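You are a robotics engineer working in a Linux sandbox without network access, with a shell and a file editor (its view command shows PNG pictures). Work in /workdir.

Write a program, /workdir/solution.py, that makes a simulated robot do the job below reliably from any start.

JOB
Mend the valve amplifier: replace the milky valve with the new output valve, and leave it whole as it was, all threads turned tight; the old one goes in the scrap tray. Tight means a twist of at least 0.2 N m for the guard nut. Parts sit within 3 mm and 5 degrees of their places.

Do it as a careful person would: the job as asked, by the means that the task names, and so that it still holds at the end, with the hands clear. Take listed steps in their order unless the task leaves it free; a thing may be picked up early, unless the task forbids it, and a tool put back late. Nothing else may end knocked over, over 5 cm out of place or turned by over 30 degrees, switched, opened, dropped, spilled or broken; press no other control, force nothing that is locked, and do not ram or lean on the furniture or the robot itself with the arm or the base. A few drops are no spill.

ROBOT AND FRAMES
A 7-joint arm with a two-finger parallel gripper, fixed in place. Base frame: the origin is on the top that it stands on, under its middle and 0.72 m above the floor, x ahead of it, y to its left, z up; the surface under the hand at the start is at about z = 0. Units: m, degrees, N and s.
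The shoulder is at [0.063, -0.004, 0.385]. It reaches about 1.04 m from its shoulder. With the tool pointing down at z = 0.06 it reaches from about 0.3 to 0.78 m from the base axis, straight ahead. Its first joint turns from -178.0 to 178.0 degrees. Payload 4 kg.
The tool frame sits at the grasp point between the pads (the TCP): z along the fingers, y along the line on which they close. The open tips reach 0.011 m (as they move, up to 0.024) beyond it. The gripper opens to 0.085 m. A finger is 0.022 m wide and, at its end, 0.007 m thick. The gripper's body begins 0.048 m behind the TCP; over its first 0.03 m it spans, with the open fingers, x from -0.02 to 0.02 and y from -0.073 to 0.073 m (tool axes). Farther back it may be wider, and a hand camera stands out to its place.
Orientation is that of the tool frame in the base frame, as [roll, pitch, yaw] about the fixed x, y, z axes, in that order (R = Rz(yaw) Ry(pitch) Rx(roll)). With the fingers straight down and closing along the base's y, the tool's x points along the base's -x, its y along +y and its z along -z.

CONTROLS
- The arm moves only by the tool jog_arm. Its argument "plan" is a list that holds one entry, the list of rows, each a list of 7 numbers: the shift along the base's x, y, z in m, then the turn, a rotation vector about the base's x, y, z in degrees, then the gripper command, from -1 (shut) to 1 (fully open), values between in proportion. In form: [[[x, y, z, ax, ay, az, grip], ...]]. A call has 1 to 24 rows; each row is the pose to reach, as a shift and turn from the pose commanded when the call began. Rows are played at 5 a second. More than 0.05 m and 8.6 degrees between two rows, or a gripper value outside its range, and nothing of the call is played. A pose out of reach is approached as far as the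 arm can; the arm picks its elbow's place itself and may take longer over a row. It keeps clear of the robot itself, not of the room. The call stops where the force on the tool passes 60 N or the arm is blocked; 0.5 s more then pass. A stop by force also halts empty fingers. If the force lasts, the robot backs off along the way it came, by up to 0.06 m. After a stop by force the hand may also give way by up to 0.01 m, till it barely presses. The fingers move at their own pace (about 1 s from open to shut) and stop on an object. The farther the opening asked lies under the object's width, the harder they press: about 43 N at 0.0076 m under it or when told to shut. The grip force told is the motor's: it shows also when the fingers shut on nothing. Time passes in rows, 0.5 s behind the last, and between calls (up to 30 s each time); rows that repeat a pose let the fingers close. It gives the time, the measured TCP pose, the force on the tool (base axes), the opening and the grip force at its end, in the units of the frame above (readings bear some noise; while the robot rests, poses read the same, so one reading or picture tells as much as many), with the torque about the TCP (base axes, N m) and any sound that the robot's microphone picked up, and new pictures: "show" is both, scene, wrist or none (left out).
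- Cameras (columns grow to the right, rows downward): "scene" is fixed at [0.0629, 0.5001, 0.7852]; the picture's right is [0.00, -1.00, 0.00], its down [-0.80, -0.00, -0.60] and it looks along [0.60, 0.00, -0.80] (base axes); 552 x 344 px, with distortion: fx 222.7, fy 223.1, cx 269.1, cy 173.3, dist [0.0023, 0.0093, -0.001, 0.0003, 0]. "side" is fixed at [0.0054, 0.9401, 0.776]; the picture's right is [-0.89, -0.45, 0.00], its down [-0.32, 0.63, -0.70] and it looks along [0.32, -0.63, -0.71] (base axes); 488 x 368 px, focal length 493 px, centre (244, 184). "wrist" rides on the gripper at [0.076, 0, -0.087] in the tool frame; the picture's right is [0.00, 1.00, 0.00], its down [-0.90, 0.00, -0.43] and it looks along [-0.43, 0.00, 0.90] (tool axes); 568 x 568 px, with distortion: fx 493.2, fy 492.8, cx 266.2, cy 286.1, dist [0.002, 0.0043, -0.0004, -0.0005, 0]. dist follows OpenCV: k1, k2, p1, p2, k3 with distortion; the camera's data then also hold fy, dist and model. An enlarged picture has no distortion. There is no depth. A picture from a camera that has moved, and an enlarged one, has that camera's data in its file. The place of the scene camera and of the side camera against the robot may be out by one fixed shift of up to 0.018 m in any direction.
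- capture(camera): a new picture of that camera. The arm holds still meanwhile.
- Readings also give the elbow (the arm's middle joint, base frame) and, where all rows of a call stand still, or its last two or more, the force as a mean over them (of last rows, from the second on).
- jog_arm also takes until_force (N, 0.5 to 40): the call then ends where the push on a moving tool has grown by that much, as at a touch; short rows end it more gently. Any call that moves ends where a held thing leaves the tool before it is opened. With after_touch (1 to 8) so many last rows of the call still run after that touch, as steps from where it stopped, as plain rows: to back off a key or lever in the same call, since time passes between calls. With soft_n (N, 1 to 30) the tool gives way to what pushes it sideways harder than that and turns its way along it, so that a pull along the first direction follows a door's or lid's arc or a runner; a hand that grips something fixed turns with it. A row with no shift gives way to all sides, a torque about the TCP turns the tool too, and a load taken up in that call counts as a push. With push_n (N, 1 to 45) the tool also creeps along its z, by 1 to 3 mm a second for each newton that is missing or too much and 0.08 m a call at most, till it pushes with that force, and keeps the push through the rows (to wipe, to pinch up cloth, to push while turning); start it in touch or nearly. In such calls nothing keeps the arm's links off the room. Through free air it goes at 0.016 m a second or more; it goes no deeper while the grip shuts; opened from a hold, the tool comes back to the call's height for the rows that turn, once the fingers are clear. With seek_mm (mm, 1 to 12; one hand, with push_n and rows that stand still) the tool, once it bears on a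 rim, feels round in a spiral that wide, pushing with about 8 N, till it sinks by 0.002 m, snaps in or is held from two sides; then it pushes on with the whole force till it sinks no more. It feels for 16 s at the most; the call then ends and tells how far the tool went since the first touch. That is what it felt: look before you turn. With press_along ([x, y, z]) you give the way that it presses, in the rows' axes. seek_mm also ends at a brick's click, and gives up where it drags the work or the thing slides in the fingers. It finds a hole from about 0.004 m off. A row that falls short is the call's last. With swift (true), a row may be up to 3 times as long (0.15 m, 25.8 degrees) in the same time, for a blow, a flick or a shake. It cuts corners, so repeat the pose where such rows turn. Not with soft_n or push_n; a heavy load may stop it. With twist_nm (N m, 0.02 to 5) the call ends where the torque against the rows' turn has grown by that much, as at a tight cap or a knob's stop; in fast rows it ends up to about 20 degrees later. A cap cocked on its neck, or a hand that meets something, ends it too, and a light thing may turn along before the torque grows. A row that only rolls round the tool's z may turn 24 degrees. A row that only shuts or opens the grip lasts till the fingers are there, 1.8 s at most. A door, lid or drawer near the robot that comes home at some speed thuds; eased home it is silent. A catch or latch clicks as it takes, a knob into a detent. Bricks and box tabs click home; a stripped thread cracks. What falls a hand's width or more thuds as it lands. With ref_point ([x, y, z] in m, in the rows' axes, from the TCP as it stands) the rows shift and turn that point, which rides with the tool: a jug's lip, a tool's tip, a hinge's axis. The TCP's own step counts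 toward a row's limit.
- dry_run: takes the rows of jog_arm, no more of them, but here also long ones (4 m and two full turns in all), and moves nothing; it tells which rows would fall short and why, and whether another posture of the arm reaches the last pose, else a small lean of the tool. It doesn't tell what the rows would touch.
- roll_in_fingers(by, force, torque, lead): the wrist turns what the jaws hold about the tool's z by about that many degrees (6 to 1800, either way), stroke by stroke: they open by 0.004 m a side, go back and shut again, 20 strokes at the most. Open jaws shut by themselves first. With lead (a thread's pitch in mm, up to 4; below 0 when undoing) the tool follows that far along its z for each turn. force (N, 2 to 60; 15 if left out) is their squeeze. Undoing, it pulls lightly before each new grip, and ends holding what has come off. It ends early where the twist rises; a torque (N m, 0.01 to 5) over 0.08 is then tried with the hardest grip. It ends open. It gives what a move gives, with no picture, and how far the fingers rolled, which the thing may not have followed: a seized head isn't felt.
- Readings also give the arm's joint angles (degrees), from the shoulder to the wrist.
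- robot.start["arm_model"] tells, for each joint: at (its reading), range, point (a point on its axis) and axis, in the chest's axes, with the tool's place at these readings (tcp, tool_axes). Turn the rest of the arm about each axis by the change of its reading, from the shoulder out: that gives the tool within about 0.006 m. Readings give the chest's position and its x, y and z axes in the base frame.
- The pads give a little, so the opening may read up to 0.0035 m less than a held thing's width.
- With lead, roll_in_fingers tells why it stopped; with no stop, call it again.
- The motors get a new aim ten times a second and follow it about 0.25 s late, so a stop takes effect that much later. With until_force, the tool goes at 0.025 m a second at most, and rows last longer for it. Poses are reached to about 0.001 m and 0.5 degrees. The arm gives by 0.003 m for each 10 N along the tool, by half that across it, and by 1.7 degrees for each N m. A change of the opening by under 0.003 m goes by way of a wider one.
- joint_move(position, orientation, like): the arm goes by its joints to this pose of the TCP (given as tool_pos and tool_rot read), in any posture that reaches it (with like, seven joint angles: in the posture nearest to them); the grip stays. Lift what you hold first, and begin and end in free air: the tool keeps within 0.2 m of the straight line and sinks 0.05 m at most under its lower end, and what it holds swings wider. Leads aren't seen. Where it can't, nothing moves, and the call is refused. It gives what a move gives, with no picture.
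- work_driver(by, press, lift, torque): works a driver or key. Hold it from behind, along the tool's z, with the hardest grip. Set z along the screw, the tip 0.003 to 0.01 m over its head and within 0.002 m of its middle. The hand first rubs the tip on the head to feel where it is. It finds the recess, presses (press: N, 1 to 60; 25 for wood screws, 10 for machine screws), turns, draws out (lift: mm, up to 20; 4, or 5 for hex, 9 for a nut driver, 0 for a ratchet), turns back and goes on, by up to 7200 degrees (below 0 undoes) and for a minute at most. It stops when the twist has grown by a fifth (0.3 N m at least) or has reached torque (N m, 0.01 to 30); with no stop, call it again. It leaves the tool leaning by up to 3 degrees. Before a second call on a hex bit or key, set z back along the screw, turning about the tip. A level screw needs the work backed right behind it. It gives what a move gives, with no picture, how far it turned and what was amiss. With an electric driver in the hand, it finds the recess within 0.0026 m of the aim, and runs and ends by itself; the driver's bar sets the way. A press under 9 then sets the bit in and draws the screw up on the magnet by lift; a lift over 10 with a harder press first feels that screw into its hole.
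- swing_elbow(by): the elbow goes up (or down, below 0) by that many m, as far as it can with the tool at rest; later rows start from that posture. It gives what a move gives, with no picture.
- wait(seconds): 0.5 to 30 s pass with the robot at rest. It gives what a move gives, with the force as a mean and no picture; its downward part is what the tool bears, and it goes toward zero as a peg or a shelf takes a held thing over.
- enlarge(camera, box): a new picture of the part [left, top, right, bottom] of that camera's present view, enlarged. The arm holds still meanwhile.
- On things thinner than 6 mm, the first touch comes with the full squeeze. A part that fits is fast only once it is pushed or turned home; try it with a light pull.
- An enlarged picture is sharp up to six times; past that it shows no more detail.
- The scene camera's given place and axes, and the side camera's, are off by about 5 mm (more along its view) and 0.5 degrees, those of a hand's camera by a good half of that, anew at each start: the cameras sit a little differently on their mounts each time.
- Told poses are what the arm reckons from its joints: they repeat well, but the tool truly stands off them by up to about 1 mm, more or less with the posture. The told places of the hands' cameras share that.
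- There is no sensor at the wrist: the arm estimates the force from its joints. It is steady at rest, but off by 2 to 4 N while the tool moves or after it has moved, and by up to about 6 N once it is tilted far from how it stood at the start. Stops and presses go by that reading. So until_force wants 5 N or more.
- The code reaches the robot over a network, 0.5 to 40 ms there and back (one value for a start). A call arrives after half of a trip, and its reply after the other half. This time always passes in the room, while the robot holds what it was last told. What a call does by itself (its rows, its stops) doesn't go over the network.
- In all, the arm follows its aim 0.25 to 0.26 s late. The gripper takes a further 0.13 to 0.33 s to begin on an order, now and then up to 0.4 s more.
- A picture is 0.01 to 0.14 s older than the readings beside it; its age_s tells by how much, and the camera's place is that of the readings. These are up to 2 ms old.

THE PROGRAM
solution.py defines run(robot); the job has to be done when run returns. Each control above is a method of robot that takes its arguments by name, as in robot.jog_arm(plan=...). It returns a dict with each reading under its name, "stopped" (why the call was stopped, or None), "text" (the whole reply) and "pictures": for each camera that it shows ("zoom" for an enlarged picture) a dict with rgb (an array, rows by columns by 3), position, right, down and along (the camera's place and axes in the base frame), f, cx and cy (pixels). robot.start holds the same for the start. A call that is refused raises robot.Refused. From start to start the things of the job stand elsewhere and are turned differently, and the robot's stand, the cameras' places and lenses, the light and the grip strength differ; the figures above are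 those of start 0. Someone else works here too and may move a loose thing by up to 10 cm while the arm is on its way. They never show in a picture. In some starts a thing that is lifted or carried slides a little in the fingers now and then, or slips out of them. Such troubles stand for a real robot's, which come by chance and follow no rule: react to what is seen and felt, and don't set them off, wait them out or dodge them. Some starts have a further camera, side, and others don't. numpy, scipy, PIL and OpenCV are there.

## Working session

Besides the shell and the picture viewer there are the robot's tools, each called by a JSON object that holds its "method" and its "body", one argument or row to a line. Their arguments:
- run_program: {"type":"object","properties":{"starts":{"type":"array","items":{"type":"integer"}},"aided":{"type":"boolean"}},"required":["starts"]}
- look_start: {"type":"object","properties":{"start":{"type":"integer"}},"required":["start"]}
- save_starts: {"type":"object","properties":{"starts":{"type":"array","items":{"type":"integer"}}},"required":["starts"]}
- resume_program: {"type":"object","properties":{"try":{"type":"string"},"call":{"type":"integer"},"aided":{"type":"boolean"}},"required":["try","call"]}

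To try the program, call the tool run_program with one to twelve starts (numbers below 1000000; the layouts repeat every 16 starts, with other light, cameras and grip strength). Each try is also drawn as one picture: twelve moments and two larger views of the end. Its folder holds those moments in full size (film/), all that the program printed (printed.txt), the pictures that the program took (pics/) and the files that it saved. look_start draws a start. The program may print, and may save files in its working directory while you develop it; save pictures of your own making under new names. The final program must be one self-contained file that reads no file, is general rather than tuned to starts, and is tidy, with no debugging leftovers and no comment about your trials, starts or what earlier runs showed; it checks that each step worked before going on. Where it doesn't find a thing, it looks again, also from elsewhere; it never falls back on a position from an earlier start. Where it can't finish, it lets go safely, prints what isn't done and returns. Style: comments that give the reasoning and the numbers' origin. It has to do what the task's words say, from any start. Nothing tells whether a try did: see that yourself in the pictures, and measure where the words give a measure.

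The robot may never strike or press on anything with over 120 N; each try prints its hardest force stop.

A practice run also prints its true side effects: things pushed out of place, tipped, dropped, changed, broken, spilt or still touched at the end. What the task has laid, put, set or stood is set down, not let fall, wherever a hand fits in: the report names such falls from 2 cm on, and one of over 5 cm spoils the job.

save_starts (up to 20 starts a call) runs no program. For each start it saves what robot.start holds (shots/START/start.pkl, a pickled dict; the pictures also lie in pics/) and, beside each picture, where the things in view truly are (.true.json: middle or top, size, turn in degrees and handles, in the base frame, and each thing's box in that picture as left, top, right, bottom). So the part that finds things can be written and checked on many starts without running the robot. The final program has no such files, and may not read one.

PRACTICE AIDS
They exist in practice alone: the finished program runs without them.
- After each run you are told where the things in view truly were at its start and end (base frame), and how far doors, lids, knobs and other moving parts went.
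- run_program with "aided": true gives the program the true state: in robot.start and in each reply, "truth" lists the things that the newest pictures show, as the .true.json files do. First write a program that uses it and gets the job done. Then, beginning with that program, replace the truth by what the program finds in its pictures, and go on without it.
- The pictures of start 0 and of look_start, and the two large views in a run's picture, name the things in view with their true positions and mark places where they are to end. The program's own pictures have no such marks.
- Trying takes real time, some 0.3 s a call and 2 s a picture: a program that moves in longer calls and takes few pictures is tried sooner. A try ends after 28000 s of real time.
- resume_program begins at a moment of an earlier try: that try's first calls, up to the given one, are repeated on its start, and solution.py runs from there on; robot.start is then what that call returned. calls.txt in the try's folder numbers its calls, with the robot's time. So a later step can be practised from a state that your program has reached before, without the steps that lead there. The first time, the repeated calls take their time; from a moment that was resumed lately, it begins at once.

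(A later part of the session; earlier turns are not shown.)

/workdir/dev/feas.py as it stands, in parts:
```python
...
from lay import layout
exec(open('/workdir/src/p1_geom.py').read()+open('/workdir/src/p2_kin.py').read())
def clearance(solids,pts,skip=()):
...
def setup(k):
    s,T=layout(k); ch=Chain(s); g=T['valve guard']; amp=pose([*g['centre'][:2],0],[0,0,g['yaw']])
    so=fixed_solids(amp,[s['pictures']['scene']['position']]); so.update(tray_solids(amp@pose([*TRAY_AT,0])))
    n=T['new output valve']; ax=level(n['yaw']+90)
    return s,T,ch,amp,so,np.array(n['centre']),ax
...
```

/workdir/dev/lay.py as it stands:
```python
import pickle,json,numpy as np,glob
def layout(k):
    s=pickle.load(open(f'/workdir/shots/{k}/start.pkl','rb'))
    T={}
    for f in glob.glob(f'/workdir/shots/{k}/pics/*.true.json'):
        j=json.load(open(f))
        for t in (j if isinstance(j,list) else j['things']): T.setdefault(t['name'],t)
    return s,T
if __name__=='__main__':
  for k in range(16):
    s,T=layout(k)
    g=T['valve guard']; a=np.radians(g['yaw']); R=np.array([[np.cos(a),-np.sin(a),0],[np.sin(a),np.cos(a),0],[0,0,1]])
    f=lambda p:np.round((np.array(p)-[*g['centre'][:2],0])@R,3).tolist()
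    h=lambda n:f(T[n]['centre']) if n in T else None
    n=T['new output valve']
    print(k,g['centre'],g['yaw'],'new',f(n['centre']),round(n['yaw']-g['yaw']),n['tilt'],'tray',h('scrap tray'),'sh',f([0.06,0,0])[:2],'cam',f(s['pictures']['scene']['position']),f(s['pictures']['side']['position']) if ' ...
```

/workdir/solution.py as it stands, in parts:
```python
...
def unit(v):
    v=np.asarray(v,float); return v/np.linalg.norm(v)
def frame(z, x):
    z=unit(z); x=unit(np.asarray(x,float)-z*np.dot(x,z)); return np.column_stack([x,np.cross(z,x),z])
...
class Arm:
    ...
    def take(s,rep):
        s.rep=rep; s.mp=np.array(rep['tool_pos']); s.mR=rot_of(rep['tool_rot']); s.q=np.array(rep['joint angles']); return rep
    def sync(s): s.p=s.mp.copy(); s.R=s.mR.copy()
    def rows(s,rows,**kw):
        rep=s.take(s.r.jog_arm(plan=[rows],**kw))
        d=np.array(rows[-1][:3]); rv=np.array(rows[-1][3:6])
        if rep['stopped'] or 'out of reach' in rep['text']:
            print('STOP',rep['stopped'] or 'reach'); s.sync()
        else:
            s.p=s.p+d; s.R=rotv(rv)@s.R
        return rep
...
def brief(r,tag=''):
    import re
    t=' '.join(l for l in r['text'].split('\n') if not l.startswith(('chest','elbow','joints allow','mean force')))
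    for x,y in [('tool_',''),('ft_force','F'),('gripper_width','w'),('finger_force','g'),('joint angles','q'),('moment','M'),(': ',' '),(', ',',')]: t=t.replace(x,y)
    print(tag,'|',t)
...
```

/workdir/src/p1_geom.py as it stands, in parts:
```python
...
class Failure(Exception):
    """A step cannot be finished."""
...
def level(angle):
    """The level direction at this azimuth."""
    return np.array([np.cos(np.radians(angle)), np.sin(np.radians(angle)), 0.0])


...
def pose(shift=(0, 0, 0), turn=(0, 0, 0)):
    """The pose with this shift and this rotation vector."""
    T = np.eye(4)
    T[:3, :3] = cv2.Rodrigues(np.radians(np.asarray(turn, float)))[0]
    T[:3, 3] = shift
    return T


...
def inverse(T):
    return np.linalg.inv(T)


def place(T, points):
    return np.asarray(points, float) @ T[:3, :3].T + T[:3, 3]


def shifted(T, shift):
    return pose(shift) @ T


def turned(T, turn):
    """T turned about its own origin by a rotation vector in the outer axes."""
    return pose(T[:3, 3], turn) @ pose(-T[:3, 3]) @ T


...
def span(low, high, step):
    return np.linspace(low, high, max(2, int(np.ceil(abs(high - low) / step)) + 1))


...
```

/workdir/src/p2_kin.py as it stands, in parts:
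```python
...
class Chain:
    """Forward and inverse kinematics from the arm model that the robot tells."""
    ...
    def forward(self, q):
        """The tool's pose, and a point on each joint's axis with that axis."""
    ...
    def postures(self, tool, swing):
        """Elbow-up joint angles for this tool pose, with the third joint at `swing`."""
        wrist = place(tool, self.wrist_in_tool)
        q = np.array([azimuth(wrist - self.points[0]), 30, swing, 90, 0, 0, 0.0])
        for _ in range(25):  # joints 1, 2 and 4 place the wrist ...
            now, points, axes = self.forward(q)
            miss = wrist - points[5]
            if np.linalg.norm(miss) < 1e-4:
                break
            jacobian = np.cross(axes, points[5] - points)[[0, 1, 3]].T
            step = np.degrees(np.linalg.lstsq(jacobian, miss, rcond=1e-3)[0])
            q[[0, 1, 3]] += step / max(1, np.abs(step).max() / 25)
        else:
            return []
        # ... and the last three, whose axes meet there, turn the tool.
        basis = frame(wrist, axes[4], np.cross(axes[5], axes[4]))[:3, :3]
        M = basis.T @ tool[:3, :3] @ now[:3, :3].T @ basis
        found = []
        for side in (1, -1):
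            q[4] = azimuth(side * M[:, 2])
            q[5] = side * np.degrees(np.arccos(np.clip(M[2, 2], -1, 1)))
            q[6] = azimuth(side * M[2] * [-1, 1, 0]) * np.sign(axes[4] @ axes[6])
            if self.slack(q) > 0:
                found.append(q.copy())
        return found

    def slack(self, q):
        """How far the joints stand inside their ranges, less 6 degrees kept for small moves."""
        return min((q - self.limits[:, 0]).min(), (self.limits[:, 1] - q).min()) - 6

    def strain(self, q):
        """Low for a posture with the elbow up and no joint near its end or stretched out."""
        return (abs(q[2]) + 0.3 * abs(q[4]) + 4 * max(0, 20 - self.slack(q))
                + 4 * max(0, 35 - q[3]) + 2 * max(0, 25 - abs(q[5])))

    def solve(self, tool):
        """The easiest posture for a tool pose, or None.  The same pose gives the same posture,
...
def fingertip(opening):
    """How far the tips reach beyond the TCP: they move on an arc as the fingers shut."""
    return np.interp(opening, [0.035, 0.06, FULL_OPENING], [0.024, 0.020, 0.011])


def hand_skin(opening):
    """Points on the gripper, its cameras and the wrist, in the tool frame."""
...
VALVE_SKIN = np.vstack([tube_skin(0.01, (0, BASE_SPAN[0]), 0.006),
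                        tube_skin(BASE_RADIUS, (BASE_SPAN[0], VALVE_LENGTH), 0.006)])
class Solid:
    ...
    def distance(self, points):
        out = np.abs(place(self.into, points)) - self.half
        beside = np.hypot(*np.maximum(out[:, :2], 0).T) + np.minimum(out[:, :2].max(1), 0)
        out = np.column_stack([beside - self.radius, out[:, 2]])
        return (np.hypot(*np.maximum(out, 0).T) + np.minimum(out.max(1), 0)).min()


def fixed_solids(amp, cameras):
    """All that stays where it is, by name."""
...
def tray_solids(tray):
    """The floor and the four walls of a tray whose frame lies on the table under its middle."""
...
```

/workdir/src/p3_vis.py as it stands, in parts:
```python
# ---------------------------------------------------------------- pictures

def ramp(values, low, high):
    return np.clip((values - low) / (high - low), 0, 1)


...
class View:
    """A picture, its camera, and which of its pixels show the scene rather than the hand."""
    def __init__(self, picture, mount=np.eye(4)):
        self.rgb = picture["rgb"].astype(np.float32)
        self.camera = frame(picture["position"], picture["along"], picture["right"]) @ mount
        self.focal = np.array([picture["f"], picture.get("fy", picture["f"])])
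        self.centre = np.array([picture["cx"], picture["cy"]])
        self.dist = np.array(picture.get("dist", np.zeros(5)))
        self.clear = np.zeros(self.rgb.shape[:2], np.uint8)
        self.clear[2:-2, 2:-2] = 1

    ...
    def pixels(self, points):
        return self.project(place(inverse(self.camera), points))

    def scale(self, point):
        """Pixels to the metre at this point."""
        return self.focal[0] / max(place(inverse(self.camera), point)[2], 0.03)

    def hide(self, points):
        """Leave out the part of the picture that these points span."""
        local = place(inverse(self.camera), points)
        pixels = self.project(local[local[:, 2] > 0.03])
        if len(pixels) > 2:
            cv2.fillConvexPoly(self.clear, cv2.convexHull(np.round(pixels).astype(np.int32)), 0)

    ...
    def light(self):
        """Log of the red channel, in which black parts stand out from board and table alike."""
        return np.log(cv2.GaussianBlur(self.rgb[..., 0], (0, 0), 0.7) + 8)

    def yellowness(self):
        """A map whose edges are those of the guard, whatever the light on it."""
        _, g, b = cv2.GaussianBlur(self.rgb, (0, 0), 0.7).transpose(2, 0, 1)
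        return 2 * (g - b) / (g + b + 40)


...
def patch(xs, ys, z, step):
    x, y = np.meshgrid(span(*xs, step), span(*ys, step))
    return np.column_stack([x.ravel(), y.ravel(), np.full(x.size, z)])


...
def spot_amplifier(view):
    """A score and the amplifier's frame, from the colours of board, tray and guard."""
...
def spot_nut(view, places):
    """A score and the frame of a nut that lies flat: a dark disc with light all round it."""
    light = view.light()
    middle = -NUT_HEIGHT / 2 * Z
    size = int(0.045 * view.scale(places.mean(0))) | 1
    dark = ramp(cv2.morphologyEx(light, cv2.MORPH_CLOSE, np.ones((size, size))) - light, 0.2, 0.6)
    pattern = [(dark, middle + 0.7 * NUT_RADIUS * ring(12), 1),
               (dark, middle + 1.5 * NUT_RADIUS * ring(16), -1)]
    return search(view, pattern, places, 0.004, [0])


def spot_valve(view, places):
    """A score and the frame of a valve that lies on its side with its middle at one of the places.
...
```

View /tmp/m.png

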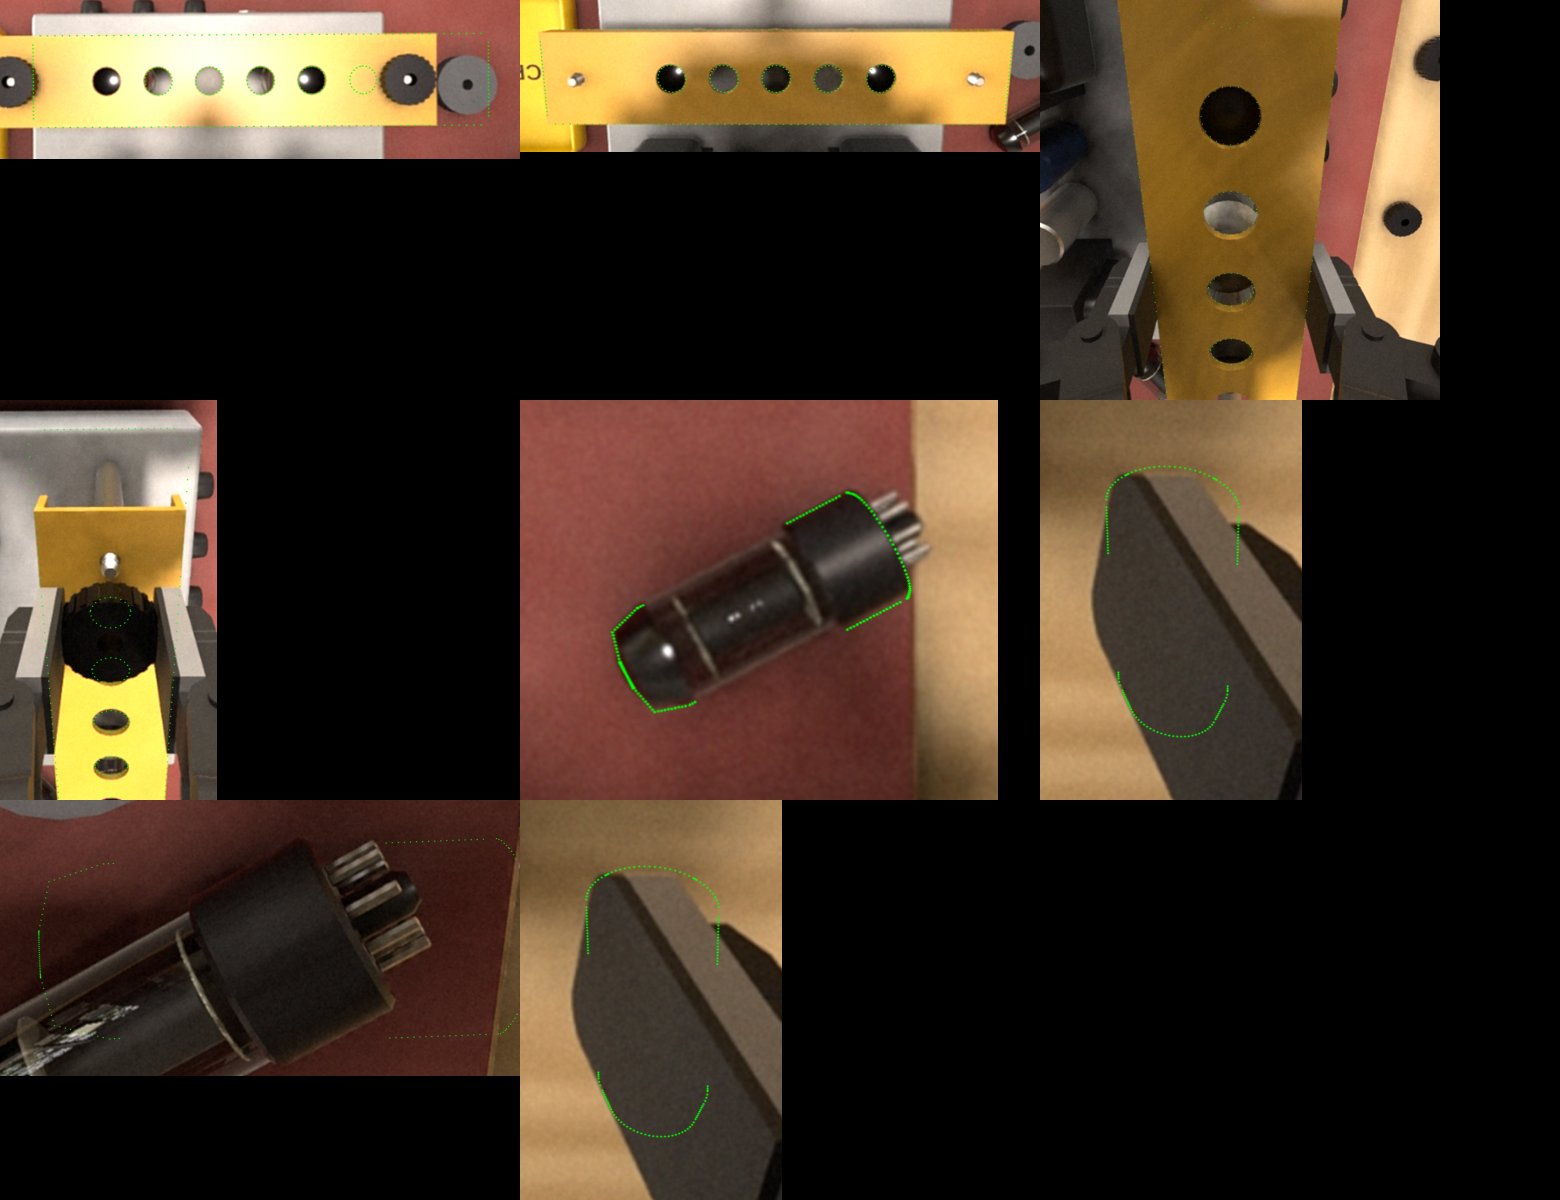

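```bash
cd /workdir; python3 - <<'E'
s=open('src/p3_vis.py').read()
s=s.replace('''    def yellowness(self):''','''    def warmth(self):
        """High on board, table and guard, low on black or grey parts, in sun and in shade."""
        r, _, b = np.log(cv2.GaussianBlur(self.rgb, (0, 0), 0.7) + 8).transpose(2, 0, 1)
        return r - 0.85 * b

    def dips(self, image, width, point):
        """By how much the image dips in patches narrower than this width at that point."""
        size = int(width * self.scale(point)) | 1
        return cv2.morphologyEx(image, cv2.MORPH_CLOSE, np.ones((size, size), np.uint8)) - image

    def yellowness(self):''')
s=s.replace('''    light = view.light()
    middle = -NUT_HEIGHT / 2 * Z
    size = int(0.045 * view.scale(places.mean(0))) | 1
    dark = ramp(cv2.morphologyEx(light, cv2.MORPH_CLOSE, np.ones((size, size))) - light, 0.2, 0.6)
''','''    middle = -NUT_HEIGHT / 2 * Z
    dark = ramp(view.dips(view.light(), 0.045, places.mean(0)), 0.3, 0.7)
''')
s=s.replace('''    light = view.light()
    size = int(0.05 * view.scale(places.mean(0))) | 1
    dark = ramp(cv2.morphologyEx(light, cv2.MORPH_CLOSE, np.ones((size, size))) - light, 0.15, 0.6)
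''','''    dark = ramp(view.dips(view.warmth(), 0.09, places.mean(0)), 0.2, 0.5)
''')
open('src/p3_vis.py','w').write(s)
E
cat > src/p4_hand.py <<'E'
# ---------------------------------------------------------------- moving the hand

class Hand:
    """Moves the tool, takes pictures, and keeps track of what is in the way."""

    def __init__(self, robot):
        self.robot = robot
        self.chain = Chain(robot.start)
        self.note(robot.start)
        self.aim = self.tool           # the pose last commanded: rows count from it
        self.opening = FULL_OPENING    # the opening last commanded
        self.load = np.zeros((0, 3))   # points on the thing held, in the tool frame
        self.solids = {}
        self.mount = np.eye(4)         # how far the hand camera is off its told place
        self.lens = inverse(self.tool) @ View(robot.start["pictures"]["wrist"]).camera

    def note(self, reply):
        turn = Rotation.from_euler("xyz", reply["tool_rot"], degrees=True)
        self.tool = pose(reply["tool_pos"], turn.as_rotvec(degrees=True))
        self.joints = np.array(reply["joint angles"])
        self.force = np.array(reply.get("mean force", reply["ft_force"]))
        self.width = reply["gripper_width"]
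        return reply

    def play(self, steps, **options):
        """Play steps of (shift, turn, opening).  Tells why they stopped, or None."""
        before = self.tool
        rows = [[*map(float, shift), *map(float, turn),
                 float(np.clip(2 * opening / FULL_OPENING - 1, -1, 1))]
                for shift, turn, opening in steps]
        reply = self.note(self.robot.jog_arm(plan=[rows], **options))
        shift, turn, self.opening = steps[-1]
        stopped = reply["stopped"] or ("out of reach" if "out of reach" in reply["text"] else None)
        if stopped or "push_n" in options:
            shift, turn = gap(before, self.tool)
        self.aim = shifted(turned(self.aim, turn), shift)
        return stopped

    def grip(self, opening):
        self.play([(np.zeros(3), np.zeros(3), opening)])

    def move(self, target, stride=0.03, **options):
        """Go straight to a pose, by at most this stride a row.  Tells why it stopped, or None."""
        while True:
            shift, turn = gap(self.aim, target)
            count = int(max(np.linalg.norm(shift) / stride, np.linalg.norm(turn) / 7)) + 1
            stopped = self.play([(shift * k / count, turn * k / count, self.opening)
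                                 for k in range(1, min(count, 24) + 1)], **options)
            if stopped or count <= 24:
                return stopped

    def shift(self, by, stride=0.03, **options):
        return self.move(shifted(self.aim, by), stride, **options)

    def settle(self, target, within=0.0003):
        """Friction leaves the tool up to 1 mm and 0.4 degrees off: push on till it is there.
        A turn counts as the shift that it makes 0.1 m from the TCP."""
        self.move(target)
        for _ in range(6):
            shift, turn = gap(self.tool, target)
            if max(np.linalg.norm(shift), 0.1 * np.radians(np.linalg.norm(turn))) < within:
                break
            if np.linalg.norm(shift) > 0.004 or self.play([(shift, turn, self.opening)]):
                break
            self.aim = target

    def clearance(self, tool, skin, but=()):
        """The least distance from these points of the tool frame to anything in the room."""
        points = place(tool, skin)
        return min(s.distance(points) for name, s in self.solids.items() if name not in but)

    def arm_clearance(self, q):
        """The same for the upper arm and the forearm, whose radius is about 0.055 m."""
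        _, joints, _ = self.chain.forward(q)
        t = span(0, 1, 0.1)[:, None]
        links = np.vstack([joints[a] + t * (joints[b] - joints[a]) for a, b in ((1, 3), (3, 5))])
        return self.clearance(np.eye(4), links) - 0.055

    def posture(self, tool):
        """The joint angles for a pose, or None if the arm can't be there."""
        q = self.chain.solve(tool)
        return q if q is not None and self.arm_clearance(q) > 0.02 else None

    def swing_is_clear(self, first, last, skin):
        """Whether all keeps its distance while the joints turn evenly between two postures."""
        for t in span(0, 1, 2 / max(np.abs(last - first).max(), 2)):
            q = first + t * (last - first)
            if self.clearance(self.chain.forward(q)[0], skin) < 0.015 or self.arm_clearance(q) < 0.02:
                return False
        return True

    def travel(self, target):
        """Go to a pose in free air: up as far as it takes, across by the joints, and down."""
        skin = np.vstack([hand_skin(self.width), self.load])
        lowest = min(self.aim[2, 3], target[2, 3])
        for height in np.arange(lowest, 0.62, 0.03):
            first, last = [shifted(T, max(height - T[2, 3], 0) * Z) for T in (self.aim, target)]
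            q_first, q_last = self.chain.follow(self.joints, first), self.posture(last)
            if q_first is not None and q_last is not None and self.swing_is_clear(q_first, q_last, skin):
                break
        else:
            raise Failure("no clear way for the arm")
        if first[2, 3] > self.aim[2, 3] + 1e-3:
            self.guarded(first)
        angles = Rotation.from_matrix(last[:3, :3]).as_euler("xyz", degrees=True)
        for _ in range(3):  # from far off it may end in another posture than the one asked for
            reply = self.note(self.robot.joint_move(
                position=last[:3, 3].tolist(), orientation=angles.tolist(), like=q_last.tolist()))
            if reply["stopped"]:
                self.aim = self.tool
                raise Failure("the arm was stopped on its way: " + reply["stopped"])
            self.aim = last
            if np.abs(self.joints - q_last).max() < 15:
                break
        if last[2, 3] > target[2, 3] + 1e-3:
            self.guarded(target)

    def guarded(self, target):
        """A straight move through what should be free air."""
        stopped = self.move(target)
        if stopped:
            raise Failure("the arm was stopped on its way: " + stopped)

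    def camera_pose(self, point, distance, along, up):
        """The tool pose from which the camera looks along that way at a point, with the top of
        its picture toward `up`."""
        along = unit(along)
        return frame(point - distance * along, along, np.cross(along, up)) @ inverse(self.lens)

    def look(self, around=None, radius=0.0):
        """A picture from the hand camera; given a point, enlarged to show that radius round it."""
        if around is None:
            picture = self.robot.capture(camera="wrist")["pictures"]["wrist"]
        else:
            whole = View(self.robot.start["pictures"]["wrist"])
            whole.camera = self.tool @ self.lens @ self.mount
            limit = min(whole.clear.shape) - 1
            half = min(radius * whole.scale(around), limit / 2)
            middle = np.clip(whole.pixels(around), half, limit - half)
            box = [int(v) for v in (*(middle - half), *(middle + half))]
            picture = self.robot.enlarge(camera="wrist", box=box)["pictures"]["zoom"]
        view = View(picture, self.mount)
        skin = hand_skin(self.width)
        for side in (1, -1):
            finger = skin[(side * skin[:, 1] > 0) & (skin[:, 2] > -0.045)]
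            pad = np.abs(finger[:, 1]) < self.width / 2 + 0.015
            view.hide(place(self.tool, finger[pad]))
            view.hide(place(self.tool, finger[finger[:, 2] < fingertip(self.width) - 0.039]))
        return view


E
python3 - <<'E'
s=open('/workdir/src/p2_kin.py').read()
s=s.replace('''    def slack(self, q):''','''    def follow(self, q, tool):
        """The posture that a straight move from q to a tool pose ends in, or None."""
        for _ in range(40):
            now, points, axes = self.forward(q)
            shift, turn = gap(now, tool)
            miss = np.concatenate([shift, np.radians(turn)])
            if np.linalg.norm(miss) < 1e-3:
                return q if self.slack(q) > -6 else None
            jacobian = np.hstack([np.cross(axes, now[:3, 3] - points), axes]).T
            step = np.degrees(np.linalg.lstsq(jacobian, miss, rcond=1e-3)[0])
            q = q + step / max(1, np.abs(step).max() / 8)
        return None

    def slack(self, q):''')
open('/workdir/src/p2_kin.py','w').write(s)
E
cat > dev/wrap.py <<'E'
# ---- dev wrapper
import pickle as _pk, base64 as _b64, time as _time
np.set_printoptions(precision=2,suppress=True,linewidth=220)
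class Spy:
    def __init__(s,r):
        s.r=r; s.start=r.start; s.Refused=r.Refused; s.n=0; s.t=r.start.get('time',0); s.log=open('log.txt','w'); s.last=r.start; s.truth=r.start.get('truth'); s.tag=''; s.k=0
    def __getattr__(s,name):
        f=getattr(s.r,name)
        def call(**kw):
            s.n+=1
            try: rep=f(**kw)
            except s.Refused as e:
                print(s.n,name,'REFUSED',e,file=s.log,flush=True); raise
            if rep.get('truth') is not None: s.truth=rep['truth']
            if 'tool_pos' in rep:
                s.last=rep; s.t=rep.get('time',s.t)
                a={k:v for k,v in kw.items() if k not in('plan','position','orientation','like')}
                if 'plan' in kw: a['n']=len(kw['plan'][0]); e=kw['plan'][0][-1]; a['end']=[round(x*1000,1) for x in e[:3]]+[round(x,1) for x in e[3:6]]+[round((e[6]+1)*42.6)]
                if 'like' in kw: a['like']=[round(x) for x in kw['like']]
                extra=[l for l in rep['text'].split('\n') if not l.startswith(('time','tool_','ft_','moment','gripper','finger_','joint ang','elbow','chest','joints allow','mean force'))]
                print(s.n,name[:5],'t%.0f'%s.t,str(a).replace("'",'').replace(', ',','),'|',*[str(x).replace(', ',',') for x in ([round(v*1000,1) for v in rep['tool_pos']],rep['tool_rot'],'F',rep.get('mean force',rep['ft_force']),'Mz',rep['moment'][2],'w',rep['gripper_width'],rep['finger_force'],[round(x) for x in rep['joint angles']])],' '.join(extra),file=s.log,flush=True)
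            if name in('capture','enlarge'):
                for p in rep['pictures'].values():
                    d=dict(p); d['rgb']=cv2.imencode('.png',p['rgb'])[1].tobytes()
                    d.update(tool_pos=s.last['tool_pos'],tool_rot=s.last['tool_rot'],width=s.last['gripper_width'],truth=rep.get('truth'),tag=s.tag,mount=getattr(s,'mount',lambda:None)())
                    _pk.dump(d,open('v%03d.pkl'%s.n,'wb'))
                print(s.n,name,s.tag,file=s.log,flush=True)
            return rep
        return call
    def say(s,*a):
        print(f'[{s.n} t{s.t:.0f}]',*a); print('#',*a,file=s.log,flush=True)
    def T(s,name,near=None):
        c=[t for t in s.truth or [] if t['name']==name]
        if near is not None: c.sort(key=lambda t:np.linalg.norm(np.array(t['centre'])-near))
        return c[0] if c else None
def mm(a,b):
    d,r=gap(a,b); return np.r_[d*1000,r]
E
cat >> dev/lib.py <<'E'
def load(path,mount=None):
    d=pickle.load(open(path,'rb')); d['rgb']=cv2.imdecode(np.frombuffer(d['rgb'],np.uint8),1)
    v=View(d,mount if mount is not None else d['mount'] if d.get('mount') is not None else np.eye(4)); v.d=d; v.tag=d['tag']
    v.tool=pose(d['tool_pos'],Rotation.from_euler('xyz',d['tool_rot'],degrees=True).as_rotvec(degrees=True)); v.width=d['width']
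    hide_fingers(v,v.tool,v.width); return v
def tr(v,name,near=None):
    c=[t for t in v.d['truth'] or [] if t['name']==name]
    if near is not None: c.sort(key=lambda t:np.linalg.norm(np.array(t['centre'])-near))
    return c[0] if c else None
def views(run,tag=None):
    out=[]
    for f in sorted(glob.glob(f'/workdir/runs/{run}/v[0-9]*.pkl')):
        t=pickle.load(open(f,'rb'))['tag']
        if tag is None or t.startswith(tag): v=load(f); v.name=f.split('runs/')[1][:-4]; out.append(v)
    return out
E
python3 - <<'E'
s=open('/workdir/src/p4_hand.py').read()
a=s.index("        skin = hand_skin(self.width)\n        for side"); b=s.index("        return view\n")
s=s[:a]+"        hide_fingers(view, self.tool, self.width)\n"+s[b:]
s=s.replace('''class Hand:''','''def hide_fingers(view, tool, opening):
    """Leave the pads, and the links behind them, out of a picture from the hand camera."""
    skin = hand_skin(opening)
    for side in (1, -1):
        finger = skin[(side * skin[:, 1] > 0) & (skin[:, 2] > -0.045)]
        link = finger[:, 2] < fingertip(opening) - 0.039
        view.hide(place(tool, finger[link]))
        view.hide(place(tool, finger[~link]))


class Hand:''')
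open('/workdir/src/p4_hand.py','w').write(s)
E
cat > dev/e20.py <<'E'
def vgrasp(theta,along=GLASS_MIDDLE,roll=0,depth=0.011):
    s,c=np.sin(np.radians(theta)),np.cos(np.radians(theta))
    off=0.024*s+0.011*abs(c)-depth
    return pose(turn=(0,0,roll))@frame(along*Z-off*X+off*c/s*Z, s*X-c*Z, -s*Z-c*X)
def run(robot):
    r=Spy(robot); h=Hand(r); r.mount=lambda:h.mount
    P=r.start['pictures']
    sc,amp=max((spot_amplifier(View(p)) for p in P.values()),key=lambda x:x[0])
    cams=[p['position'] for n,p in P.items() if n!='wrist']
    h.solids=fixed_solids(amp,cams)
    U,V=amp[:3,0],amp[:3,1]
    r.tag='over'
    h.travel(h.camera_pose(place(amp,[0,0,GUARD_TOP]),0.30,-Z+0.2*V,-V)); v=h.look()
    sc,a2=spot_amplifier(v); g=r.T('valve guard'); amp=pose([*g['centre'][:2],0],[0,0,g['yaw']]); r.say('over',sc,mm(amp,a2))
    h.solids=fixed_solids(amp,cams); h.solids.update(tray_solids(amp@pose([*TRAY_AT,0])))
    U,V=amp[:3,0],amp[:3,1]
    r.tag='cal'
    for x in (-V,-U,V):
        T=frame(place(amp,[0,0,0.27])+0.02*x,-Z,x); h.travel(T); h.look()
    r.tag='nut'
    T=frame(place(amp,[-0.105,0,0.215]),-Z,-U); h.travel(T); h.settle(T); r.say('settle',mm(T,h.tool)); h.look(place(amp,[-0.105,0,0.172]),0.03)
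    r.tag='lying'
    for tgt in ([-0.23,0.02,0.025],):
        c=[h.camera_pose(place(amp,tgt),0.33,-Z+0.25*x,-x) for x in (V,U,-U,-V)]
        c=[T for T in c if h.posture(T) is not None and h.clearance(T,hand_skin(0.085))>0.03]
        h.travel(min(c,key=lambda T:h.chain.strain(h.posture(T)))); v=h.look()
    for attempt in range(3):
        t=r.T('new output valve'); r.say('valve',t['centre'],t['yaw'],t['tilt'])
        c=np.array(t['centre']); best=[]
        ax=level(t['yaw']-90)
        sc,Vv=spot_valve(v,c+patch((-.02,.02),(-.02,.02),0,0.005)); r.say('spot',sc,(place(Vv,0.0445*Z)-c)*1000,Vv[:3,2]@ax)
        if Vv[:3,2]@ax<0: ax=-ax
        Vv=frame(c-ax*0.0445,ax,-Z); skin=hand_skin(0.042)
        for th in (70,80,60,90,100,110):
            for roll in (0,10,-10):
                T=Vv@vgrasp(th,roll=roll,depth=0.011 if roll==0 else 0.007)
                if h.clearance(T,skin,('board','table'))>0.004 and h.posture(T) is not None and h.posture(shifted(T,0.04*Z)) is not None: best.append((T,th,roll))
        if not best: r.say('no grasp'); return
        T,th,roll=best[0]; r.say('grasp',th,roll)
        h.grip(0.042); h.travel(shifted(T,0.04*Z)); r.tag='pregrasp'; v=h.look()
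        t=r.T('new output valve')
        if np.linalg.norm(np.array(t['centre'])-c)<0.003: break
        r.say('MOVED')
    h.settle(shifted(T,0.03*Z)); r.say('settle',mm(shifted(T,0.03*Z),h.tool))
    r.say('down',h.move(T,0.005,until_force=8),mm(T,h.tool)); h.grip(SHUT); r.say('w',h.width)
    held=inverse(h.tool)@Vv; h.load=place(held,VALVE_SKIN)
    def state(tag):
        r.tag=tag; h.look(place(h.tool@held,0.03*Z),0.04); t=r.T('new output valve')
        r.say(tag,'w',h.width,None if t is None else (place(inverse(h.tool),t['centre'])*1000,t['tilt'],t['yaw'],'exp tilt %.0f'%np.degrees(np.arccos((h.tool@held)[2,2]))))
        return h.width>0.01
    state('held0'); h.shift(0.04*Z,0.01)
    if not state('held1'): return
    for k in range(2):
        h.travel(amp@frame([-0.05,-0.2,0.07],unit(U*0+[-0.5,-1,0]),-Z)@inverse(held)@np.eye(4) if False else amp@frame([-0.05,-0.17,0.07],unit([1,-0.3,0]),-Z)@inverse(held))
        if not state('held2'): return
        h.travel(amp@pose([0,-0.1,0.09],[0,0,90-roll])@inverse(held))
        if not state('held3'): return
    h.travel(amp@frame([-0.05,-0.2,0.07],unit([1,-0.3,0]),-Z)@pose(turn=(0,0,-roll))@inverse(held)); state('held4')
    r.say('down',h.shift(-0.07*Z,0.003,until_force=6),h.tool[2,3]); h.grip(0.045); h.load=h.load[:0]; h.shift(0.1*Z); r.tag='laid'; h.look(); r.say(r.T('new output valve'))
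    r.wait(seconds=5); h.look(); r.say(r.T('new output valve'))
E
cat src/p[1-4]*.py dev/wrap.py dev/e20.py > solution.py
```

```text
(no output)
```

{"method": "run_program", "body": {
  "starts": [0],
  "aided": true
}}

```text
start 0: the program crashed; ended at 51 s after 38 calls; force stops 0; side effects: mend output is still touched; picture: runs/014_start0/film.png
truly, at the start (base frame, m): valve guard middle [0.29, 0.39, 0.158], turned -90.0 degrees; rectifier valve middle [0.29, 0.446, 0.111], turned -90.0 degrees; new output valve middle [0.381, 0.635, 0.025], turned 28.0 degrees; red driver valve middle [0.29, 0.334, 0.111], turned -90.0 degrees; guard nut middle [0.29, 0.495, 0.172], turned -90.0 degrees; guard nut middle [0.29, 0.285, 0.172], turned -90.0 degrees; milky valve middle [0.29, 0.39, 0.111], turned -90.0 degrees; scrap tray inside top [0.315, 0.168, 0.013], turned -90.0 degrees; boom microphone middle [0.58, 0.08, 0.287], turned 90.0 degrees; valve amplifier middle [0.319, 0.39, 0.092], turned -90.0 degrees; amplifier leaflet middle [0.599, 0.465, 0.133], turned -82.0 degrees; red work board middle [0.315, 0.39, 0.013], turned -90.0 degrees; scrap tray middle [0.315, 0.168, 0.023], turned -90.0 degrees
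truly, at the end (base frame, m): valve guard middle [0.29, 0.39, 0.158], turned -90.0 degrees; rectifier valve middle [0.29, 0.446, 0.111], turned -90.0 degrees; new output valve middle [0.107, 0.396, 0.07], turned -17.0 degrees; red driver valve middle [0.29, 0.334, 0.111], turned -90.0 degrees; guard nut middle [0.29, 0.495, 0.172], turned -90.0 degrees; guard nut middle [0.29, 0.285, 0.172], turned -90.0 degrees; milky valve middle [0.29, 0.39, 0.111], turned -90.0 degrees; scrap tray inside top [0.315, 0.168, 0.013], turned -90.0 degrees; red work board middle [0.315, 0.39, 0.013], turned -90.0 degrees; valve amplifier middle [0.319, 0.39, 0.092], turned -90.0 degrees; scrap tray middle [0.315, 0.168, 0.023], turned -90.0 degrees
[2 t3] over 1.100642 [  5. -10.   0.   0.   0.   4.]
[16 t26] settle [-1.1  0.6 -0.2 -0.1  0.  -0.1]
[19 t28] valve [0.381, 0.635, 0.025] 28.0 92
[19 t28] spot 0.8864353 [7.5 0.  0. ] 0.9999619230641712
[19 t28] grasp 70 0
[29 t39] settle [-0.12 -0.32  0.29  0.13  0.18  0.03]
[30 t41] down None [-0.32  0.28 -0.31  0.09  0.26  0.07]
[31 t43] w 0.0284
[32 t43] held0 w 0.0284 (array([10.42,  0.13, 20.14]), 92, 28.0, 'exp tilt 90')
[34 t44] held1 w 0.0284 (array([10.43, -0.93, 21.18]), 92, 28.0, 'exp tilt 90')
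[38 t51] held2 w 0.0284 (array([ 9.33,  0.1 , 20.11]), 92, -17.0, 'exp tilt 90')
Traceback (most recent call last):
  File "solution.py", line 872, in run
    h.travel(amp@pose([0,-0.1,0.09],[0,0,90-roll])@inverse(held))
    ~~~~~~~~^^^^^^^^^^^^^^^^^^^^^^^^^^^^^^^^^^^^^^^^^^^^^^^^^^^^^
  File "solution.py", line 735, in travel
    raise Failure("no clear way for the arm")
<run_path>.Failure: no clear way for the arm
```

```bash
cd /workdir; cut -c1-210 runs/014_start0/log.txt
```

```text
1 joint t3 {like: [51,28,0,81,-11,81,132]} | [292.1,385.0,357.5] [-179.9,-13.9,179.9] F [-0.8,0.1,0.2] Mz -0.04 w 0.0852 0.0 [51,28,-1,81,-11,80,131] 
2 capture over
# over 1.100642 [  5. -10.   0.   0.   0.   4.]
3 joint t5 {like: [61,26,0,99,0,55,118]} | [270.4,390.1,270.2] [180.0,-0.1,179.8] F [-1.5,-0.2,-0.2] Mz 0.16 w 0.0852 0.0 [62,26,0,99,0,55,119] 
4 capture cal
5 joint t11 {like: [61,29,0,94,0,57,29]} | [290.0,409.6,270.3] [179.9,0.1,90.0] F [-0.7,-0.7,1.0] Mz 0.03 w 0.0852 0.0 [60,30,-1,94,1,57,29] 
6 capture cal
7 joint t16 {like: [57,29,0,95,0,56,-57]} | [309.5,390.7,269.7] [179.9,0.2,0.2] F [-1.7,0.0,-0.7] Mz 0.05 w 0.0852 0.1 [57,29,0,95,0,56,-57] 
8 capture cal
9 joint t21 {like: [65,42,0,81,0,57,25]} | [290.3,495.0,214.8] [179.9,0.1,89.9] F [0.0,1.0,1.0] Mz 0.11 w 0.0852 0.0 [64,42,-1,81,1,57,24] 
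10 jog_a t22 {n: 1,end: [0.0,0.0,0.0,0.0,0.0,0.0,85]} | [290.5,494.9,214.9] [179.9,0.1,89.9] F [0.01,0.99,1.13] Mz 0.15 w 0.0852 0.2 [64,42,-1,81,1,57,24] 
11 jog_a t23 {n: 1,end: [-0.5,0.1,0.1,0.1,0.1,0.1,85]} | [289.2,495.1,214.7] [179.9,0.1,89.9] F [0.2,0.9,1.2] Mz 0.1 w 0.0852 0.1 [64,42,-1,81,1,57,24] 
12 jog_a t23 {n: 1,end: [0.8,-0.1,0.3,0.1,0.1,0.1,85]} | [290.3,494.9,215.2] [-179.7,-0.3,90.3] F [-1.2,-1.1,0.6] Mz 0.04 w 0.0852 0.1 [64,42,-2,81,1,57,25] 
13 jog_a t24 {n: 1,end: [-0.3,0.1,-0.2,-0.3,-0.3,-0.3,85]} | [290.5,495.3,214.7] [-179.8,0.3,89.7] F [-1.0,-0.5,1.0] Mz 0.1 w 0.0852 0.1 [64,42,-2,80,1,57,24] 
14 jog_a t25 {n: 1,end: [-0.5,-0.3,0.3,0.3,-0.2,0.3,85]} | [289.2,495.2,216.1] [179.7,-0.3,90.3] F [-1.1,0.1,1.0] Mz 0.05 w 0.0852 0.0 [64,42,-2,81,2,56,24] 
15 jog_a t26 {n: 1,end: [0.8,-0.2,-1.1,-0.3,0.3,-0.3,85]} | [290.8,494.4,214.3] [-180.0,0.1,89.9] F [-0.1,0.3,-0.1] Mz 0.08 w 0.0852 0.1 [64,42,-2,81,1,57,24] 
16 jog_a t26 {n: 1,end: [-0.8,0.6,0.7,0.1,-0.0,0.1,85]} | [288.9,495.6,214.8] [-180.0,0.1,89.9] F [-0.2,-0.1,-0.2] Mz 0.15 w 0.0852 0.1 [64,42,-2,81,1,57,24] 
# settle [-1.1  0.6 -0.2 -0.1  0.  -0.1]
17 enlarge nut
18 joint t28 {like: [67,52,0,55,-5,62,25]} | [309.5,644.1,245.0] [-179.9,-11.3,89.8] F [0.9,-1.2,0.5] Mz 0.05 w 0.0852 0.0 [66,53,-2,54,-3,63,24] 
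19 capture lying
# valve [0.381, 0.635, 0.025] 28.0 92
# spot 0.8864353 [7.5 0.  0. ] 0.9999619230641712
# grasp 70 0
20 jog_a t30 {n: 1,end: [0.0,0.0,0.0,0.0,0.0,0.0,42]} | [309.7,643.8,244.9] [-179.9,-11.3,89.8] F [0.77,-1.32,0.77] Mz 0.02 w 0.042 0.2 [66,53,-2,54,-3,62,24] 
21 joint t34 {like: [54,67,0,57,-24,49,78]} | [389.4,619.6,80.3] [-179.8,-20.2,118.0] F [-0.8,0.5,0.6] Mz 0.12 w 0.042 0.1 [53,68,-2,57,-22,49,78] 
22 capture pregrasp
23 jog_a t35 {n: 1,end: [0.0,0.0,-10.0,0.0,0.0,0.0,42]} | [388.9,620.1,70.4] [-179.8,-20.2,118.0] F [0.0,0.4,-0.4] Mz 0.07 w 0.042 0.1 [53,68,-2,56,-22,48,78] 
24 jog_a t35 {n: 1,end: [0.1,-0.2,-0.1,-0.1,-0.3,-0.1,42]} | [388.7,619.9,70.2] [179.7,-19.9,118.2] F [0.5,-0.7,0.1] Mz 0.13 w 0.042 0.1 [54,68,-2,57,-22,48,78] 
25 jog_a t36 {n: 1,end: [0.3,0.0,0.1,-0.0,0.3,-0.1,42]} | [388.9,620.0,70.3] [179.7,-19.9,118.1] F [0.1,-0.3,0.1] Mz 0.08 w 0.042 0.1 [54,68,-2,57,-22,48,78] 
26 jog_a t37 {n: 1,end: [0.1,-0.1,0.0,-0.0,0.3,0.0,42]} | [390.0,619.9,70.5] [-179.8,-20.2,118.0] F [-0.2,-0.1,-0.4] Mz 0.04 w 0.042 0.1 [53,68,-2,56,-22,48,78] 
27 jog_a t38 {n: 1,end: [-1.0,0.0,-0.2,-0.1,-0.3,-0.1,42]} | [388.4,620.0,70.1] [-179.5,-19.7,117.4] F [0.0,0.3,0.5] Mz 0.03 w 0.042 0.2 [54,68,-2,56,-22,49,77] 
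28 jog_a t39 {n: 1,end: [0.6,-0.1,0.2,0.5,-0.3,0.4,42]} | [389.5,619.6,70.3] [179.7,-19.9,118.1] F [-0.5,-0.1,0.5] Mz -0.09 w 0.042 0.0 [53,68,-2,57,-22,48,78] 
29 jog_a t39 {n: 1,end: [-0.5,0.3,0.0,-0.0,0.3,0.0,42]} | [388.9,619.6,70.6] [-179.9,-20.2,118.0] F [-1.1,-0.8,0.5] Mz -0.09 w 0.042 0.1 [53,68,-2,57,-22,48,78] 
# settle [-0.12 -0.32  0.29  0.13  0.18  0.03]
30 jog_a t41 {until_force: 8,n: 7,end: [0.0,0.0,-30.0,0.0,0.0,0.0,42]} | [388.7,620.2,40.0] [-179.8,-20.2,118.0] F [-0.6,-0.3,0.9] Mz 0.21 w 0.042 0.0 [53,71,-3,56,-22,46,79] 
# down None [-0.32  0.28 -0.31  0.09  0.26  0.07]
31 jog_a t43 {n: 1,end: [0.0,0.0,0.0,0.0,0.0,0.0,0]} | [388.8,620.2,40.3] [-179.8,-20.2,118.0] F [-0.6,-0.27,0.82] Mz 0.15 w 0.0284 43.0 [53,71,-3,56,-22,46,79] 
# w 0.0284
32 enlarge held0
# held0 w 0.0284 (array([10.42,  0.13, 20.14]), 92, 28.0, 'exp tilt 90')
33 jog_a t44 {n: 4,end: [0.0,0.0,40.0,0.0,0.0,0.0,0]} | [388.9,619.4,80.3] [-179.8,-20.1,118.0] F [0.0,-0.8,-1.1] Mz 0.03 w 0.0284 43.2 [53,67,-3,57,-21,49,77] 
34 enlarge held1
# held1 w 0.0284 (array([10.43, -0.93, 21.18]), 92, 28.0, 'exp tilt 90')
35 jog_a t46 {n: 3,end: [0.0,0.0,60.0,0.0,0.0,0.0,0]} | [388.4,619.9,140.2] [-179.8,-20.1,118.0] F [-0.4,-0.7,-0.5] Mz -0.06 w 0.0284 42.4 [53,62,-2,56,-20,54,75] 
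36 joint t50 {like: [87,32,0,138,-25,-11,12]} | [102.1,381.4,140.0] [-179.8,-20.3,73.5] F [-0.5,0.1,-0.7] Mz 0.05 w 0.0284 42.9 [87,32,0,138,-24,-11,11] 
37 jog_a t51 {n: 2,end: [0.0,0.0,-55.0,0.0,0.0,0.0,0]} | [102.5,380.9,85.6] [-179.8,-20.4,73.5] F [-0.5,-0.5,0.1] Mz 0.15 w 0.0284 43.1 [83,44,-6,138,-21,-24,8] 
38 enlarge held2
# held2 w 0.0284 (array([ 9.33,  0.1 , 20.11]), 92, -17.0, 'exp tilt 90')
```

```bash
cd /workdir; cat > dev/e21.py <<'E'
def run(robot):
    r=Spy(robot); h=Hand(r)
    g=r.T('valve guard'); amp=pose([*g['centre'][:2],0],[0,0,g['yaw']])
    h.solids=fixed_solids(amp,[]); U,V=amp[:3,0],amp[:3,1]
    T=frame(place(amp,[-0.105,0,0.23]),-Z,-U); h.travel(shifted(T,0.02*Z)); h.move(T,0.005)
    def e(): return np.round(mm(T,h.tool),1)
    for name,ax in (('x',0),('y',1),('yaw',5)):
        out=[]
        for k in [1,2,3,4,5,6,5,4,3,2,1,0]:
            d=np.zeros(6); d[ax]=k*(0.00025 if ax<3 else 0.1)
            h.move(shifted(turned(T,d[3:]),d[:3])); out.append(e())
        print(name); print(np.array(out).T)
    for lab,off,st in (('down',np.r_[0,0,0.01,0,0,0],0.002),('diag',np.r_[0.003,0.003,0.01,0,0,1],0.002),('diagfast',np.r_[0.003,0.003,0.01,0,0,1],0.02)):
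        out=[]
        for k in range(5):
            T2=shifted(T,X*0.0003*k)
            h.move(shifted(turned(T2,off[3:]),off[:3])); h.move(T2,st); out.append(e()); 
        h.note(r.wait(seconds=3)); out.append(e())
        h.shift(-0.01*Z,0.002); out.append(e()); h.move(T)
        print(lab); print(np.array(out).T)
E
cat src/p[1-4]*.py dev/wrap.py dev/e21.py > solution.py
```

```text
(no output)
```

{"method": "run_program", "body": {
  "starts": [0],
  "aided": true
}}

```text
start 0: the program ran to its end; ended at 85 s after 77 calls; force stops 0; side effects: none; picture: runs/015_start0/film.png
truly, at the start (base frame, m): valve guard middle [0.29, 0.39, 0.158], turned -90.0 degrees; rectifier valve middle [0.29, 0.446, 0.111], turned -90.0 degrees; new output valve middle [0.381, 0.635, 0.025], turned 28.0 degrees; red driver valve middle [0.29, 0.334, 0.111], turned -90.0 degrees; guard nut middle [0.29, 0.495, 0.172], turned -90.0 degrees; guard nut middle [0.29, 0.285, 0.172], turned -90.0 degrees; milky valve middle [0.29, 0.39, 0.111], turned -90.0 degrees; scrap tray inside top [0.315, 0.168, 0.013], turned -90.0 degrees; boom microphone middle [0.58, 0.08, 0.287], turned 90.0 degrees; valve amplifier middle [0.319, 0.39, 0.092], turned -90.0 degrees; amplifier leaflet middle [0.599, 0.465, 0.133], turned -82.0 degrees; red work board middle [0.315, 0.39, 0.013], turned -90.0 degrees; scrap tray middle [0.315, 0.168, 0.023], turned -90.0 degrees
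truly, at the end (base frame, m): valve guard middle [0.29, 0.39, 0.158], turned -90.0 degrees; rectifier valve middle [0.29, 0.446, 0.111], turned -90.0 degrees; new output valve middle [0.381, 0.635, 0.025], turned 28.0 degrees; red driver valve middle [0.29, 0.334, 0.111], turned -90.0 degrees; guard nut middle [0.29, 0.495, 0.172], turned -90.0 degrees; guard nut middle [0.29, 0.285, 0.172], turned -90.0 degrees; milky valve middle [0.29, 0.39, 0.111], turned -90.0 degrees; scrap tray inside top [0.315, 0.168, 0.013], turned -90.0 degrees; valve amplifier middle [0.319, 0.39, 0.092], turned -90.0 degrees; red work board middle [0.315, 0.39, 0.013], turned -90.0 degrees; amplifier leaflet middle [0.599, 0.465, 0.133], turned -82.0 degrees; scrap tray middle [0.315, 0.168, 0.023], turned -90.0 degrees
x
[[-0.1 -0.1  1.3  1.1  1.1  1.1  1.1  1.1  1.1  1.1 -0.2 -0.1]
 [-0.1 -0.1 -0.2 -0.2 -0.2 -0.2 -0.2 -0.2 -0.2 -0.2 -0.2 -0.2]
 [ 0.1  0.  -0.1 -0.2 -0.1 -0.1 -0.1 -0.2 -0.1 -0.2 -0.1  0. ]
 [-0.2 -0.2 -0.2 -0.2 -0.2 -0.2 -0.2 -0.2 -0.2 -0.2 -0.2 -0.2]
 [ 0.1  0.1  0.1  0.1  0.1  0.1  0.1  0.1  0.1  0.1  0.1  0.1]
 [-0.  -0.  -0.  -0.  -0.  -0.  -0.  -0.  -0.  -0.  -0.  -0. ]]
y
[[-0.1  0.1  0.1  0.1  0.1  0.   0.1  0.1  0.1  0.1  0.   0. ]
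 [-0.2  1.1  1.   1.   1.   2.   0.9  1.   1.   1.   0.   0.1]
 [-0.1  0.2  0.   0.1  0.1  0.  -0.4 -0.2 -0.3 -0.3 -0.2 -0.1]
 [-0.2 -0.2 -0.2 -0.2 -0.2 -0.2 -0.2 -0.2 -0.2 -0.2 -0.2 -0.2]
 [ 0.1  0.1  0.1  0.1  0.1  0.1  0.1  0.1  0.1  0.1  0.1  0.1]
 [-0.  -0.  -0.  -0.  -0.  -0.  -0.  -0.  -0.  -0.  -0.  -0. ]]
yaw
[[ 0.   0.  -0.2  0.   0.   0.   0.   0.   0.   0.  -0.1  0. ]
 [ 0.1  0.1  0.1  0.1  0.1  0.1  0.1  0.1  0.1  0.1  0.1  0.1]
 [-0.1 -0.1 -0.1 -0.2 -0.1 -0.2 -0.1 -0.1 -0.1 -0.1 -0.2 -0.2]
 [-0.2 -0.2 -0.2 -0.2 -0.2 -0.2 -0.2 -0.2 -0.2 -0.2 -0.2 -0.2]
 [ 0.1  0.1  0.1  0.1  0.1  0.1  0.1  0.1  0.1  0.1  0.1  0.1]
 [-0.  -0.   0.5  0.5  0.5  0.5  0.5  0.5  0.5  0.5 -0.1 -0. ]]
down
[[ 0.2  0.1  0.9  0.9  1.2  1.2  1.1]
 [ 0.2  0.4  0.3  0.1  0.6  0.7 -0.1]
 [-0.5 -0.1 -0.1 -0.1 -0.2  0.  -9.7]
 [-0.1 -0.1 -0.1 -0.1 -0.1 -0.1 -0.1]
 [ 0.   0.   0.   0.   0.   0.   0. ]
 [-0.  -0.  -0.  -0.  -0.  -0.  -0. ]]
diag
[[  0.    0.1   0.6   0.5   1.5   1.5   1.6]
 [  0.5   0.   -0.4  -0.3   0.1   0.1   0.2]
 [  0.   -0.6  -0.1  -0.2  -0.2  -0.1 -10.1]
 [ -0.1  -0.2   0.2  -0.1  -0.1   0.   -0.1]
 [  0.    0.1   0.1   0.1  -0.    0.    0.1]
 [ -0.1  -0.1  -0.1  -0.1   0.1   0.1   0.1]]
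diagfast
[[  0.1  -0.1   1.1   0.8   1.4   1.4   1. ]
 [ -0.1  -0.2   0.5   0.3  -0.2  -0.3   0.5]
 [  0.    0.2   0.    0.2   0.2   0.4 -10.2]
 [ -0.1  -0.1  -0.1  -0.2  -0.1  -0.1  -0.1]
 [  0.1   0.1   0.1   0.1   0.    0.1   0.1]
 [  0.1   0.1   0.1  -0.1  -0.   -0.   -0. ]]
```

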